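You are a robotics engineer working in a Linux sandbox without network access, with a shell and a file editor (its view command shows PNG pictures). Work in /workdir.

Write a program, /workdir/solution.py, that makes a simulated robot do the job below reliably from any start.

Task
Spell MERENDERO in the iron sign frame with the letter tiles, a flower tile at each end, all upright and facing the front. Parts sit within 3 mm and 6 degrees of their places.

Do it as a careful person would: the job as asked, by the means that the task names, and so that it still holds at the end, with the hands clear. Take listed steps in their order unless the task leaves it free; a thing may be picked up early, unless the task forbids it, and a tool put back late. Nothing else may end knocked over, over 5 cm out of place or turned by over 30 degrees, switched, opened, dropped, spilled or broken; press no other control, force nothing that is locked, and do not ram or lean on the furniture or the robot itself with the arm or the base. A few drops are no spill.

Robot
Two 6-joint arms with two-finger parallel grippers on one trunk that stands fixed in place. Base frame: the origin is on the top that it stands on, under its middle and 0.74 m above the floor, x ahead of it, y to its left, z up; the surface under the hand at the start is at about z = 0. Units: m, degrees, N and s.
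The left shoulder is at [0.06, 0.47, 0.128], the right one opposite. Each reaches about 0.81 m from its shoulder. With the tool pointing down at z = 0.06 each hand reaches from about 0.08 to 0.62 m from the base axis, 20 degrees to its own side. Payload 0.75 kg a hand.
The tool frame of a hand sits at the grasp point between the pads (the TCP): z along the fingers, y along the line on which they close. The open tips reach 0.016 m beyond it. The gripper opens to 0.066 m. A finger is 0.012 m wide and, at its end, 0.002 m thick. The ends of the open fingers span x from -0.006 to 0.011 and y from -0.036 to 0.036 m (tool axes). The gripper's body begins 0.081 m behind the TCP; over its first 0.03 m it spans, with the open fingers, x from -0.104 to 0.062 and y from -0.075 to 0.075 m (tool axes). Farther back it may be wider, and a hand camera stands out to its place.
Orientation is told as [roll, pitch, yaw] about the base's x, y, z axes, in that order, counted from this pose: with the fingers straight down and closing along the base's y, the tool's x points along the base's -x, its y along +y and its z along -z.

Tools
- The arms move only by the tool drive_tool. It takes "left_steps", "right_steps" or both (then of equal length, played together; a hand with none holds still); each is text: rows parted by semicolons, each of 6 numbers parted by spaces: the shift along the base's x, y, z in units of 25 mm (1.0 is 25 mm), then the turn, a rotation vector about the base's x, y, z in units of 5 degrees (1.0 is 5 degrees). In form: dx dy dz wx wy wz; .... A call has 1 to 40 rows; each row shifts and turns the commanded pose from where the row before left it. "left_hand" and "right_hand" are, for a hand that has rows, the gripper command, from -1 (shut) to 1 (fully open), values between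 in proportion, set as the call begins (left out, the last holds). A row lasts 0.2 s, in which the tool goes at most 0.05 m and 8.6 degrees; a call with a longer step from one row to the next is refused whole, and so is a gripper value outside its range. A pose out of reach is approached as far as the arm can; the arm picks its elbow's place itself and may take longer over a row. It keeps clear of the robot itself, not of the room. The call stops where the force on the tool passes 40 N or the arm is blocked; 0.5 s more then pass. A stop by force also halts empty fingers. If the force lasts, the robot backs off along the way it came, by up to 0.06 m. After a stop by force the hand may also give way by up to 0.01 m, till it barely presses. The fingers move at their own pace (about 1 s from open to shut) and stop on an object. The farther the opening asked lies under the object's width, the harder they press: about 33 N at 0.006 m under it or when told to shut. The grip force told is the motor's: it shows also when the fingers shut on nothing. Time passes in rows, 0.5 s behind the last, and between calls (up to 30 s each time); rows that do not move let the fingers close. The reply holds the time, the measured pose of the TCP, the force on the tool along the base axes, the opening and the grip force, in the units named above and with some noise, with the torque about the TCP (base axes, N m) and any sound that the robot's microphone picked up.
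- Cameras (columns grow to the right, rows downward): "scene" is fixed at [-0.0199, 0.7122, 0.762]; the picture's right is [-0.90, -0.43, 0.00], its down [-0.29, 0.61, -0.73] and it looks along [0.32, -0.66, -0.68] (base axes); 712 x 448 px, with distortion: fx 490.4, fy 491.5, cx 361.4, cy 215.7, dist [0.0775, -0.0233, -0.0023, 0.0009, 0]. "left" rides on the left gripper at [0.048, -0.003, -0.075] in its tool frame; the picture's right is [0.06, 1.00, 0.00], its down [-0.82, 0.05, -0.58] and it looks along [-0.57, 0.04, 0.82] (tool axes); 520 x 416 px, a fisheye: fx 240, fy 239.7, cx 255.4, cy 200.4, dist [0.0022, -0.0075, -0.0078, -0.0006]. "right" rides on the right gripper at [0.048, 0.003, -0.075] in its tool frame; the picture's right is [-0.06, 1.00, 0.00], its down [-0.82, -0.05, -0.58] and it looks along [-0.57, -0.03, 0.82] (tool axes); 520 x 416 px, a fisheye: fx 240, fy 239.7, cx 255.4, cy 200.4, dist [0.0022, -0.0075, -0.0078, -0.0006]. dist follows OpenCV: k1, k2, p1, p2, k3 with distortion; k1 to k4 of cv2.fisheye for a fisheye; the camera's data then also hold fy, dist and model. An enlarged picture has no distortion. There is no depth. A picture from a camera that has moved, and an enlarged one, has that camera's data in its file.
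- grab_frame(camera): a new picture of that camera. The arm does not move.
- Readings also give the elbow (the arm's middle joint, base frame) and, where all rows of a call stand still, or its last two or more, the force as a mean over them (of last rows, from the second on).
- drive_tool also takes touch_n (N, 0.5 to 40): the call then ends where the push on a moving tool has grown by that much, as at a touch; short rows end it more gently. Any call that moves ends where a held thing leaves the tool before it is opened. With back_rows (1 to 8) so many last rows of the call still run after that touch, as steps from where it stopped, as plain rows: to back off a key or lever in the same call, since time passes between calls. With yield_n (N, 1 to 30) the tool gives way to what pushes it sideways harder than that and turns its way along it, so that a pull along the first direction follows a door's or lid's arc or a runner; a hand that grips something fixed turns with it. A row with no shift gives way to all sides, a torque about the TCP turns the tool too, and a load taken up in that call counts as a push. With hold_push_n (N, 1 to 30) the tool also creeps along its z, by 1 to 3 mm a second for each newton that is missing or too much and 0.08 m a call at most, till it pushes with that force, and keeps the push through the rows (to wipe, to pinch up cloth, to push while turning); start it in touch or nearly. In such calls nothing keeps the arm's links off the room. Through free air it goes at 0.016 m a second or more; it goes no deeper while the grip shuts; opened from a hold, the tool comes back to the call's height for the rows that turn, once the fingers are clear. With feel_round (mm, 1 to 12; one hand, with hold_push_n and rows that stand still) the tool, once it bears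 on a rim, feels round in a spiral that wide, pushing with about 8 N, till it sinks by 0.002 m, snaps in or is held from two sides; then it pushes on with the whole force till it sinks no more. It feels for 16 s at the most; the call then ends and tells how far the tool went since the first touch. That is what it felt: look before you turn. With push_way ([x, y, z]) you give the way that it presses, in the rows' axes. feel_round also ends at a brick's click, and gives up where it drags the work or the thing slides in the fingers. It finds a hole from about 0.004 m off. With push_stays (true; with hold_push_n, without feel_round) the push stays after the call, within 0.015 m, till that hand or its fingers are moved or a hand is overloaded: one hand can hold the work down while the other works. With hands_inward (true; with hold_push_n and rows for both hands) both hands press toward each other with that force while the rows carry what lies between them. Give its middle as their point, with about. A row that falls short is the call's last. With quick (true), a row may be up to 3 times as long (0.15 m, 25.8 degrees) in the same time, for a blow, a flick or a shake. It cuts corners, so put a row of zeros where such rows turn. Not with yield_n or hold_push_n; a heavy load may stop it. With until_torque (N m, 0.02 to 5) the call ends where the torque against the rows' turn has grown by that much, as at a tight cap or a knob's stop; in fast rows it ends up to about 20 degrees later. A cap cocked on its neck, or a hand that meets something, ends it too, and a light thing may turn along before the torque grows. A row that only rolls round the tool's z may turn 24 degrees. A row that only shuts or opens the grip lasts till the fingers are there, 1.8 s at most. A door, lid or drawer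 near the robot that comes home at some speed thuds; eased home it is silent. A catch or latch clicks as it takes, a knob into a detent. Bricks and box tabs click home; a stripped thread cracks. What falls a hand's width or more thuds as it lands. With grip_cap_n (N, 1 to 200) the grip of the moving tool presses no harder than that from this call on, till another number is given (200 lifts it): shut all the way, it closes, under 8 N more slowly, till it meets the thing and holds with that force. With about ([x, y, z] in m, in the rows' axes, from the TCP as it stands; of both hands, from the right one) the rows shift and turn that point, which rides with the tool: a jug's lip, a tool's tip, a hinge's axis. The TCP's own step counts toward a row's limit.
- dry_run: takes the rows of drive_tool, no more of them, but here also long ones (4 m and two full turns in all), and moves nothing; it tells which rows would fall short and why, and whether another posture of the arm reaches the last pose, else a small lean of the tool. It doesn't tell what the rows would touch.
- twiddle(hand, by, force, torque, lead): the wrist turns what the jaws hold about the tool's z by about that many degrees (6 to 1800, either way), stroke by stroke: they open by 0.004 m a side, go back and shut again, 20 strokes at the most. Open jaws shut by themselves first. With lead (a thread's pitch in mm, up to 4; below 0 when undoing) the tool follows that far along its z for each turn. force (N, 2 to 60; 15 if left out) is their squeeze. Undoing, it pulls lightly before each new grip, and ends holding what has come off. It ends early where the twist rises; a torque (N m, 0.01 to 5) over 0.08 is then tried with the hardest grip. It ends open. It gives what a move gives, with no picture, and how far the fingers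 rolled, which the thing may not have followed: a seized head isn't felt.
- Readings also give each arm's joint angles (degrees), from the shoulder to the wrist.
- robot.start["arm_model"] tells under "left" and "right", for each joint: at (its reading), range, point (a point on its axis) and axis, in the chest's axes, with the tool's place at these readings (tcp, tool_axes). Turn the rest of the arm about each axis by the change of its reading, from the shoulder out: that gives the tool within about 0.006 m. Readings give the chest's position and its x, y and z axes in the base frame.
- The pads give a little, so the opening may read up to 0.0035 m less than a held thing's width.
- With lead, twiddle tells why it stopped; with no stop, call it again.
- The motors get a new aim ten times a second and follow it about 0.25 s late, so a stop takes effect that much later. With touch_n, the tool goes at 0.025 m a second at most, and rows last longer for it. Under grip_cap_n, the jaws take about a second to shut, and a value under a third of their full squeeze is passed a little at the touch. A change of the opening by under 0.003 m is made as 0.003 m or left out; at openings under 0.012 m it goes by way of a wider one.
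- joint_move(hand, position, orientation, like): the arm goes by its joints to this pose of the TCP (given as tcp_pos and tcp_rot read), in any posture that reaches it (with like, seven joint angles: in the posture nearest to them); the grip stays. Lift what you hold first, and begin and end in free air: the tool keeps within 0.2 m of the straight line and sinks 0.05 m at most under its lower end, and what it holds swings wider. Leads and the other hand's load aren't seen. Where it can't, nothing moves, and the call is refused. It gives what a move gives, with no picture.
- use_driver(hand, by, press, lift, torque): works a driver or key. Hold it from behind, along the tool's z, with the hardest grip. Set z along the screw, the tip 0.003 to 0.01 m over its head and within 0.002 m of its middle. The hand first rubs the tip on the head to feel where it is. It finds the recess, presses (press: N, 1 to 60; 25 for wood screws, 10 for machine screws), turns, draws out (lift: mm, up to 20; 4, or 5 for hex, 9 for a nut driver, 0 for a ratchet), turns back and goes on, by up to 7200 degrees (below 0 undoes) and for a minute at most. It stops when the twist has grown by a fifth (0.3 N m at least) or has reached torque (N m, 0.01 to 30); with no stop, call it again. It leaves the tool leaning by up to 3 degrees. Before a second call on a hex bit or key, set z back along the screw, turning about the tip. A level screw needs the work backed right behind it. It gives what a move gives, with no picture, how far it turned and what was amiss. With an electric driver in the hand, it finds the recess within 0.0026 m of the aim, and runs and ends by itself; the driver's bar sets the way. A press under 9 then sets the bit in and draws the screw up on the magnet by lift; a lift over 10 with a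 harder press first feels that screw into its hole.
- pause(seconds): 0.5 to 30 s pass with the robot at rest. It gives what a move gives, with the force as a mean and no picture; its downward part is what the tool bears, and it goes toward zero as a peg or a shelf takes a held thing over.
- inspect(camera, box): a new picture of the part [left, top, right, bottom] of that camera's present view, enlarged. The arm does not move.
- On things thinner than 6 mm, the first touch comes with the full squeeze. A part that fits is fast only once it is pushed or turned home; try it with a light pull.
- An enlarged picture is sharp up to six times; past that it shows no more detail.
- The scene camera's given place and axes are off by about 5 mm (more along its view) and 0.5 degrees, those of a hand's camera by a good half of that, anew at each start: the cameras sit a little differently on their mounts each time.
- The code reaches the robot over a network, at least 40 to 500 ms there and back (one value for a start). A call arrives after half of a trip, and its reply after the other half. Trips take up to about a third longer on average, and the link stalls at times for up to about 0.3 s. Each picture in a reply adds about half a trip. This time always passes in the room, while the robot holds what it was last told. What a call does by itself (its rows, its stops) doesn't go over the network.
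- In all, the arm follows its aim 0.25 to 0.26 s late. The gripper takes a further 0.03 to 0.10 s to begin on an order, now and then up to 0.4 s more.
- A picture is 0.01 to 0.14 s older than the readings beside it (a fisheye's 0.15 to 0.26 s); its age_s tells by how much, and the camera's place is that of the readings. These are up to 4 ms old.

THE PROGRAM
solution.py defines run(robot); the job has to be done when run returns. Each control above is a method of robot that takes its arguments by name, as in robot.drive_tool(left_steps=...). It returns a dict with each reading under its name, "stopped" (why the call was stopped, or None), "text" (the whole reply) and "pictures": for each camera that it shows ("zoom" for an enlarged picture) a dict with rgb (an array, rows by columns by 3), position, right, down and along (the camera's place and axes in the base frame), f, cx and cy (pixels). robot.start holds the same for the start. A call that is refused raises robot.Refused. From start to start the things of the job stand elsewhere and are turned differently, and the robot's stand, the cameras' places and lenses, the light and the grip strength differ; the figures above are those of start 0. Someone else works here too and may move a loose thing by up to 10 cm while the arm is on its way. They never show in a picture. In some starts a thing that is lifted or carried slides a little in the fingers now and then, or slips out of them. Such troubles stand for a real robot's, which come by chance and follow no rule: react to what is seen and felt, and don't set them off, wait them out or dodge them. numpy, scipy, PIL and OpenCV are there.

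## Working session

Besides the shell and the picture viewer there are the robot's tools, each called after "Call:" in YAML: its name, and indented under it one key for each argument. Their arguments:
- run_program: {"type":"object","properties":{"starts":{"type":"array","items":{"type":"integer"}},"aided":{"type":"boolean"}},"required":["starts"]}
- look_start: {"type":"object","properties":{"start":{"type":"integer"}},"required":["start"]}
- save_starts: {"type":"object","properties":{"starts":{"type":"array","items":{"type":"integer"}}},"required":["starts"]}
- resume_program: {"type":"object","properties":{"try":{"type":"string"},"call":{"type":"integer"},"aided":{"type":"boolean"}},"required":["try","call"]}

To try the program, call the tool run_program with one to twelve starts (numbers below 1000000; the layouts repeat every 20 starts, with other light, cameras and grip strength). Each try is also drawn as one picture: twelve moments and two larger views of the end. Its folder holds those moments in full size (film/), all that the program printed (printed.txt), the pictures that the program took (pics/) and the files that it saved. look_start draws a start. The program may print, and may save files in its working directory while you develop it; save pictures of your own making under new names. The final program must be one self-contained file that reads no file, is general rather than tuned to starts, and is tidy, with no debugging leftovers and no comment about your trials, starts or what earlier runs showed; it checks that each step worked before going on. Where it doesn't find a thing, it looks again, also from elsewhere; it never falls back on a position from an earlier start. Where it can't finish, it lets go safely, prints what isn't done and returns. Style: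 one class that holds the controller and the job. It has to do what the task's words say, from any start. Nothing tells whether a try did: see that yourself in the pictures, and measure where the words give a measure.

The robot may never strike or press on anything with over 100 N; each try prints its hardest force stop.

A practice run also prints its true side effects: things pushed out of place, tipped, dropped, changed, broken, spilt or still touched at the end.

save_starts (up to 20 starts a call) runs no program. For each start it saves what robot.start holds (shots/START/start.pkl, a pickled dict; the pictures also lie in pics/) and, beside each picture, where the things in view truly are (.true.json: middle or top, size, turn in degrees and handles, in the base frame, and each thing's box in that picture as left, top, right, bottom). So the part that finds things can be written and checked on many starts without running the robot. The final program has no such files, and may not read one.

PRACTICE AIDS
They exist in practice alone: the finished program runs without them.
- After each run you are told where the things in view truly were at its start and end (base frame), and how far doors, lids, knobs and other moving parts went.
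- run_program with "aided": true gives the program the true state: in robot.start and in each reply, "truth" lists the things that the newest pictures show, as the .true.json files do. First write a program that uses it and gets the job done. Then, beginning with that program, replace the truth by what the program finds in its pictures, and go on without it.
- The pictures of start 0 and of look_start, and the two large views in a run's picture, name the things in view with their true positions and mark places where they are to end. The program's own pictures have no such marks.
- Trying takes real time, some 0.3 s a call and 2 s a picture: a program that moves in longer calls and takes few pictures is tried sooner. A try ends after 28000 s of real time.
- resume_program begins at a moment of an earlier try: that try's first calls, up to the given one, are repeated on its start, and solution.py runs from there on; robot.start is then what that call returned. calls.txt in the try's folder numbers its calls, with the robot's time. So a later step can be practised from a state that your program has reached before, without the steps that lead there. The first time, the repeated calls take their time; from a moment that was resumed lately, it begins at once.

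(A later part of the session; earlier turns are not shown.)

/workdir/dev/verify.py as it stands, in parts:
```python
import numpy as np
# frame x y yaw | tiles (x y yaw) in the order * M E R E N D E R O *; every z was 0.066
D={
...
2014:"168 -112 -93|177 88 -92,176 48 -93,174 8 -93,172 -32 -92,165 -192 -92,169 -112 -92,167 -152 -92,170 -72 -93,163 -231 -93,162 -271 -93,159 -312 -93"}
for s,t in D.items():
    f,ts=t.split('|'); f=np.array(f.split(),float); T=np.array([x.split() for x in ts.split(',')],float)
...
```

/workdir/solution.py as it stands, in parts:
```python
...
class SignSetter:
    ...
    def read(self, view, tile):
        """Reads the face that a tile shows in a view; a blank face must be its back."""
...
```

```bash
cd /workdir; python3 - <<'EOF'
import re
s=open('dev/verify.py').read()
new='''D={
3000:"257 35 81|289 232 81,231 -123 81,269 114 81,276 153 81,238 -84 81,257 35 82,263 75 81,250 -4 81,244 -44 81,283 193 81,225 -163 81",
3003:"282 118 -4|482 102 -4,123 130 -4,242 121 -4,402 108 -4,163 127 -4,282 118 -4,322 115 -4,362 112 -4,203 124 -5,442 106 -4,83 133 -4",
3004:"302 -116 36|464 2 36,172 -209 36,270 -138 36,237 -163 36,204 -186 36,301 -116 36,335 -92 36,367 -69 36,400 -46 36,432 -22 36,139 -233 36",
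3006:"298 -160 -16|105 -106 -16,143 -117 -16,259 -149 -16,413 -192 -16,374 -181 -16,298 -160 -16,336 -171 -16,182 -128 -17,221 -138 -16,452 -204 -16,490 -214 -16",
3007:"285 -77 -80|321 -273 -80,257 81 -81,264 42 -80,271 2 -80,278 -37 -80,285 -77 -80,292 -116 -80,300 -155 -80,306 -194 -80,313 -234 -80,250 120 -80",
3008:"289 -77 -83|266 122 -83,271 82 -83,276 43 -83,280 3 -83,298 -156 -83,290 -77 -84,294 -117 -83,285 -37 -83,303 -196 -83,308 -236 -84,312 -276 -83",
3017:"239 -111 -67|317 -296 -67,177 36 -66,193 0 -67,208 -38 -67,271 -184 -67,239 -112 -67,255 -148 -68,224 -74 -68,286 -222 -67,301 -258 -67,162 73 -67",
3019:"233 -161 -87|222 39 -87,224 -2 -87,226 -41 -87,229 -81 -87,238 -240 -87,233 -161 -87,236 -201 -87,231 -121 -87,240 -281 -87,242 -320 -87,244 -361 -88"}
'''
exec('import numpy as np\n'+new+s[s.index('for s,t in'):])
EOF
cmp solution.py runs/023_start3017/solution.py && echo same file; head -3 runs/023_start3017/calls.txt | cut -c1-200; awk '{print $1,$2,$3,$4,$5}' runs/023_start3017/calls.txt | grep -n "inspect" | awk '{printf "%s %s %s| ",$1,$2,$3}' | cut -c1-1500; echo; ls runs/023_start3017/pics | grep png | tr '\n' ' ' | cut -c1-300; grep -h "slip\|left the\|thud" runs/02[23]_*/calls.txt | head
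```

```text
3000 *MERENDERO* True max off 1.0 mm max turn 1 deg
3003 *MERENDERO* True max off 2.1 mm max turn 1 deg
3004 *MERENDERO* True max off 1.6 mm max turn 0 deg
3006 *MERENDERO* True max off 1.6 mm max turn 1 deg
3007 *MERENDERO* True max off 1.6 mm max turn 1 deg
3008 *MERENDERO* True max off 1.9 mm max turn 1 deg
3017 *MERENDERO* True max off 1.2 mm max turn 1 deg
3019 *MERENDERO* True max off 1.2 mm max turn 1 deg
same file
1 0.9 s joint_move
2 3.2 s drive_tool
3 4.1 s joint_move
12:12 15.7 s| 16:16 21.7 s| 20:20 26.1 s| 35:35 50.0 s| 38:38 53.4 s| 39:39 54.0 s| 44:44 60.1 s| 45:45 60.7 s| 52:52 69.9 s| 67:67 91.1 s| 70:70 94.5 s| 71:71 95.1 s| 78:78 104.6 s| 94:94 133.3 s| 97:97 136.8 s| 98:98 137.4 s| 102:102 142.5 s| 103:103 143.1 s| 108:108 149.1 s| 109:109 149.7 s| 113:113 154.6 s| 114:114 155.2 s| 119:119 161.5 s| 120:120 162.1 s| 124:124 166.8 s| 125:125 167.4 s| 130:130 173.8 s| 131:131 174.4 s| 135:135 179.1 s| 136:136 179.7 s| 148:148 198.7 s| 152:152 206.2 s| 156:156 210.1 s| 160:160 217.1 s| 168:168 235.6 s| 171:171 239.1 s| 172:172 239.8 s| 177:177 245.9 s| 178:178 246.6 s| 186:186 257.5 s| 202:202 282.9 s| 205:205 286.4 s| 206:206 287.2 s| 213:213 296.8 s| 229:229 324.2 s| 232:232 327.9 s| 233:233 328.6 s| 241:241 339.3 s| 257:257 364.3 s| 260:260 367.7 s| 261:261 368.5 s| 268:268 378.4 s| 284:284 405.1 s| 287:287 408.5 s| 288:288 409.3 s| 296:296 420.0 s| 311:311 439.8 s| 314:314 443.3 s| 315:315 444.0 s| 322:322 453.8 s| 337:337 472.3 s| 340:340 475.7 s| 341:341 476.5 s| 348:348 486.3 s| 364:364 514.6 s| 370:370 522.2 s| 386:386 549.1 s| 389:389 552.5 s| 390:390 553.2 s| 397:397 563.0 s| 413:413 591.2 s| 419:419 598.7 s| 435:435 625.9 s| 438:438 629.3 s| 439:439 630.1 s| 446:446 639.8 s| 456:456 654.4 s| 461:461 664.8 s| 465:465 669.9 s| 

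000_left.png 000_right.png 000_scene.png 007_left.png 008_right.png 009_scene.png 013_right.png 014_zoom.png 018_right.png 019_zoom.png 023_left.png 024_zoom.png 028_left.png 031_left.png 038_left.png 042_right.png 043_zoom.png 046_zoom.png 047_zoom.png 053_zoom.png 054_zoom.png 063_zoom.png 067_lef
```

View /workdir/runs/023_start3017/film.png

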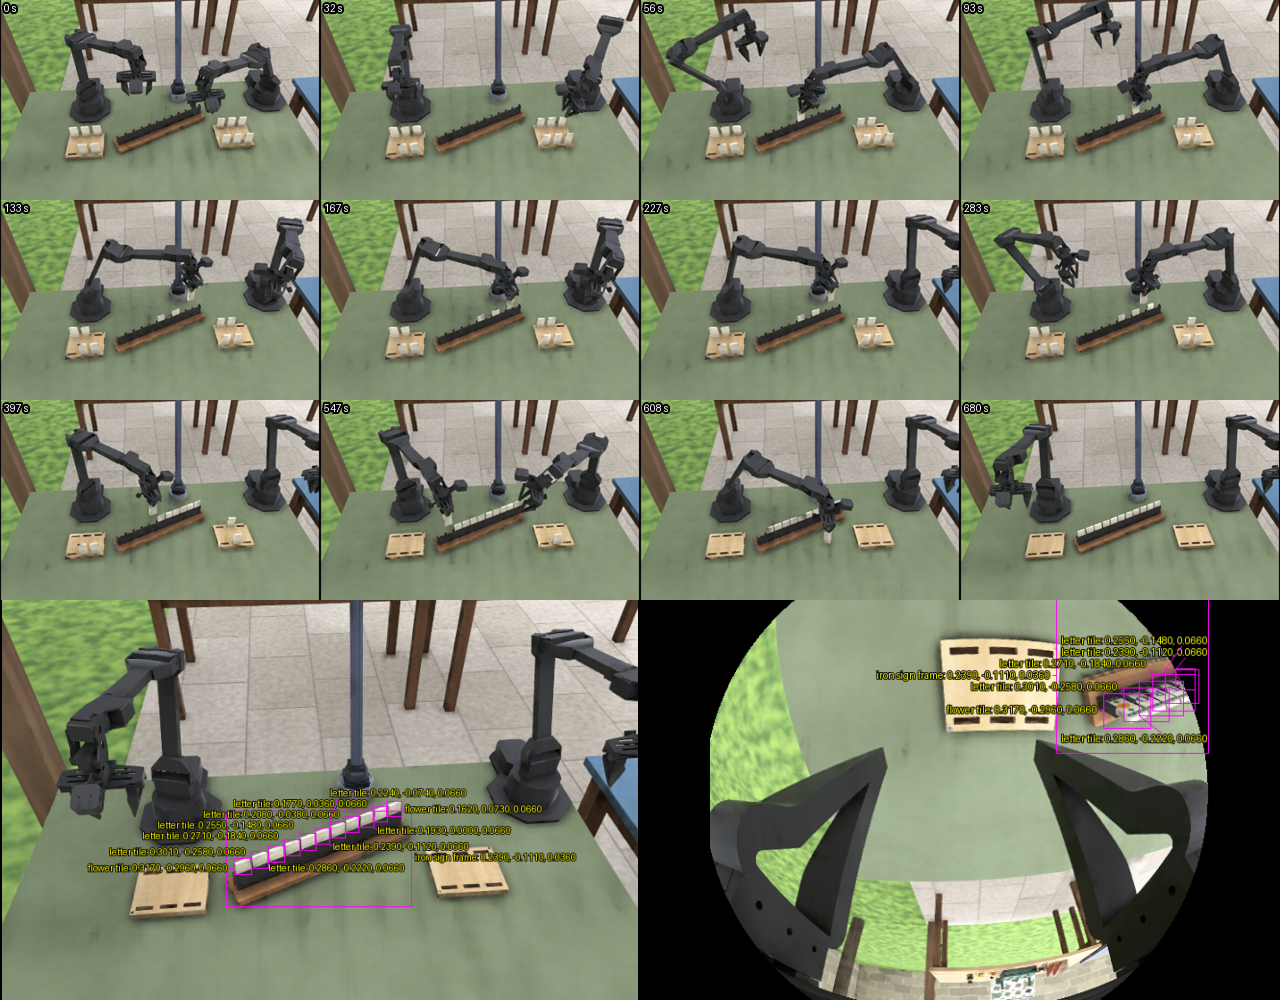

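```bash
cd /workdir; python3 - <<'EOF'
import cv2,numpy as np,glob,json
d='/workdir/runs/023_start3017/pics/'
zs=sorted(glob.glob(d+'*_zoom.png'))
sel=[14,16,20,24,28,34,35,36,37,38]
sel=[13,14,15,16,22,23,28,29,34,35,37,39]
ims=[]
for k in sel:
    im=cv2.resize(cv2.imread(zs[k]),(480,480)); cv2.putText(im,'%d %s'%(k,zs[k][-12:-9]),(5,20),0,.7,(0,255,255),2); ims.append(im)
cv2.imwrite('/workdir/pics/a.png',np.vstack([np.hstack(ims[i:i+4]) for i in range(0,12,4)]))
print(len(zs))
EOF
```

```text
79
```

View /workdir/pics/a.png

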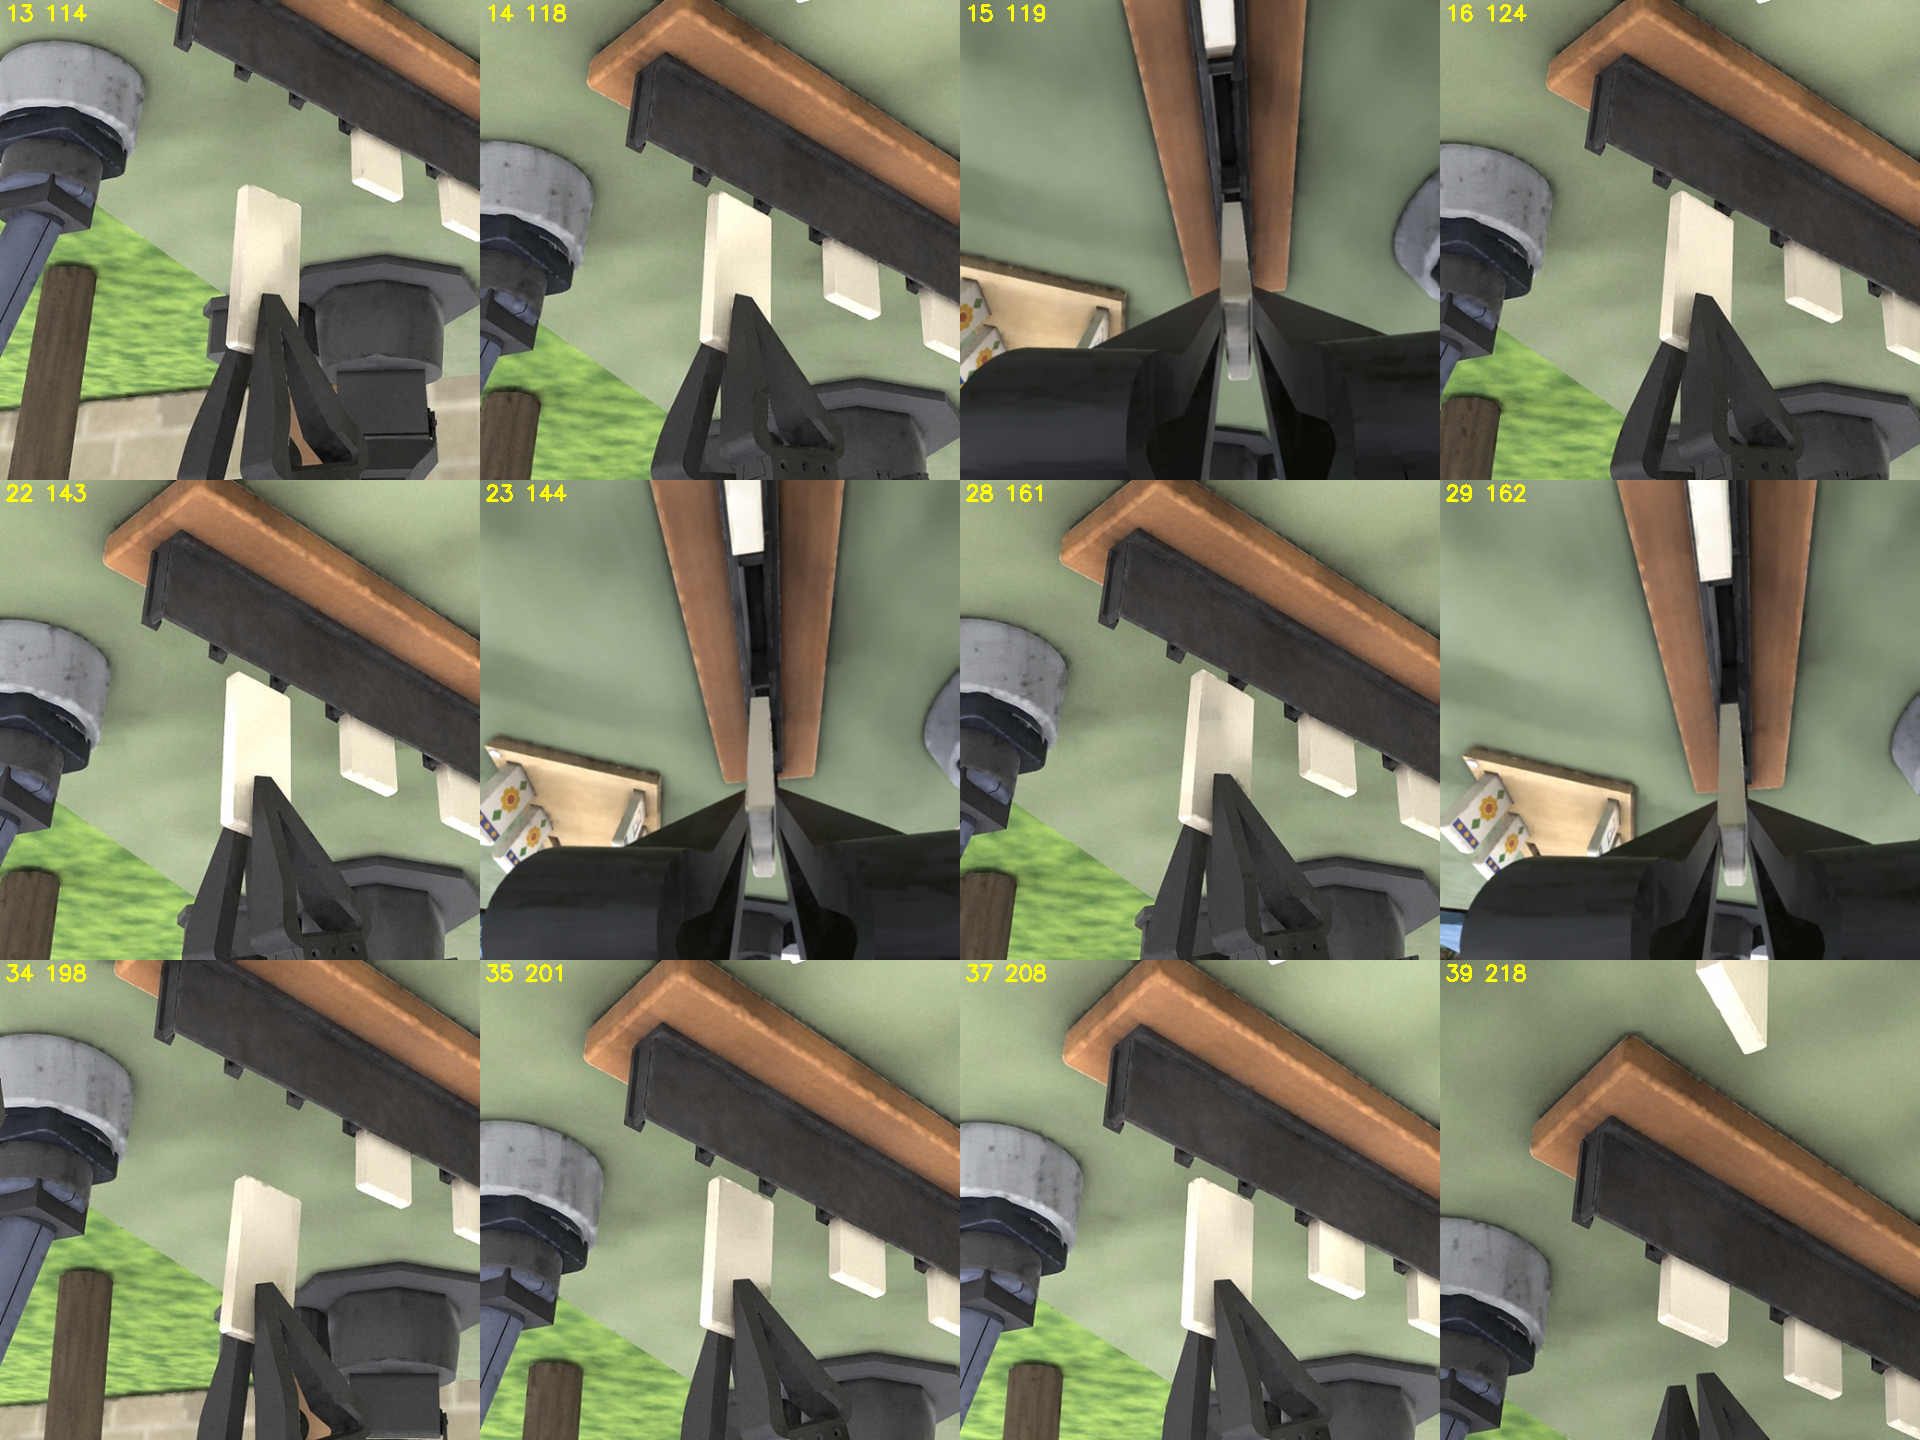

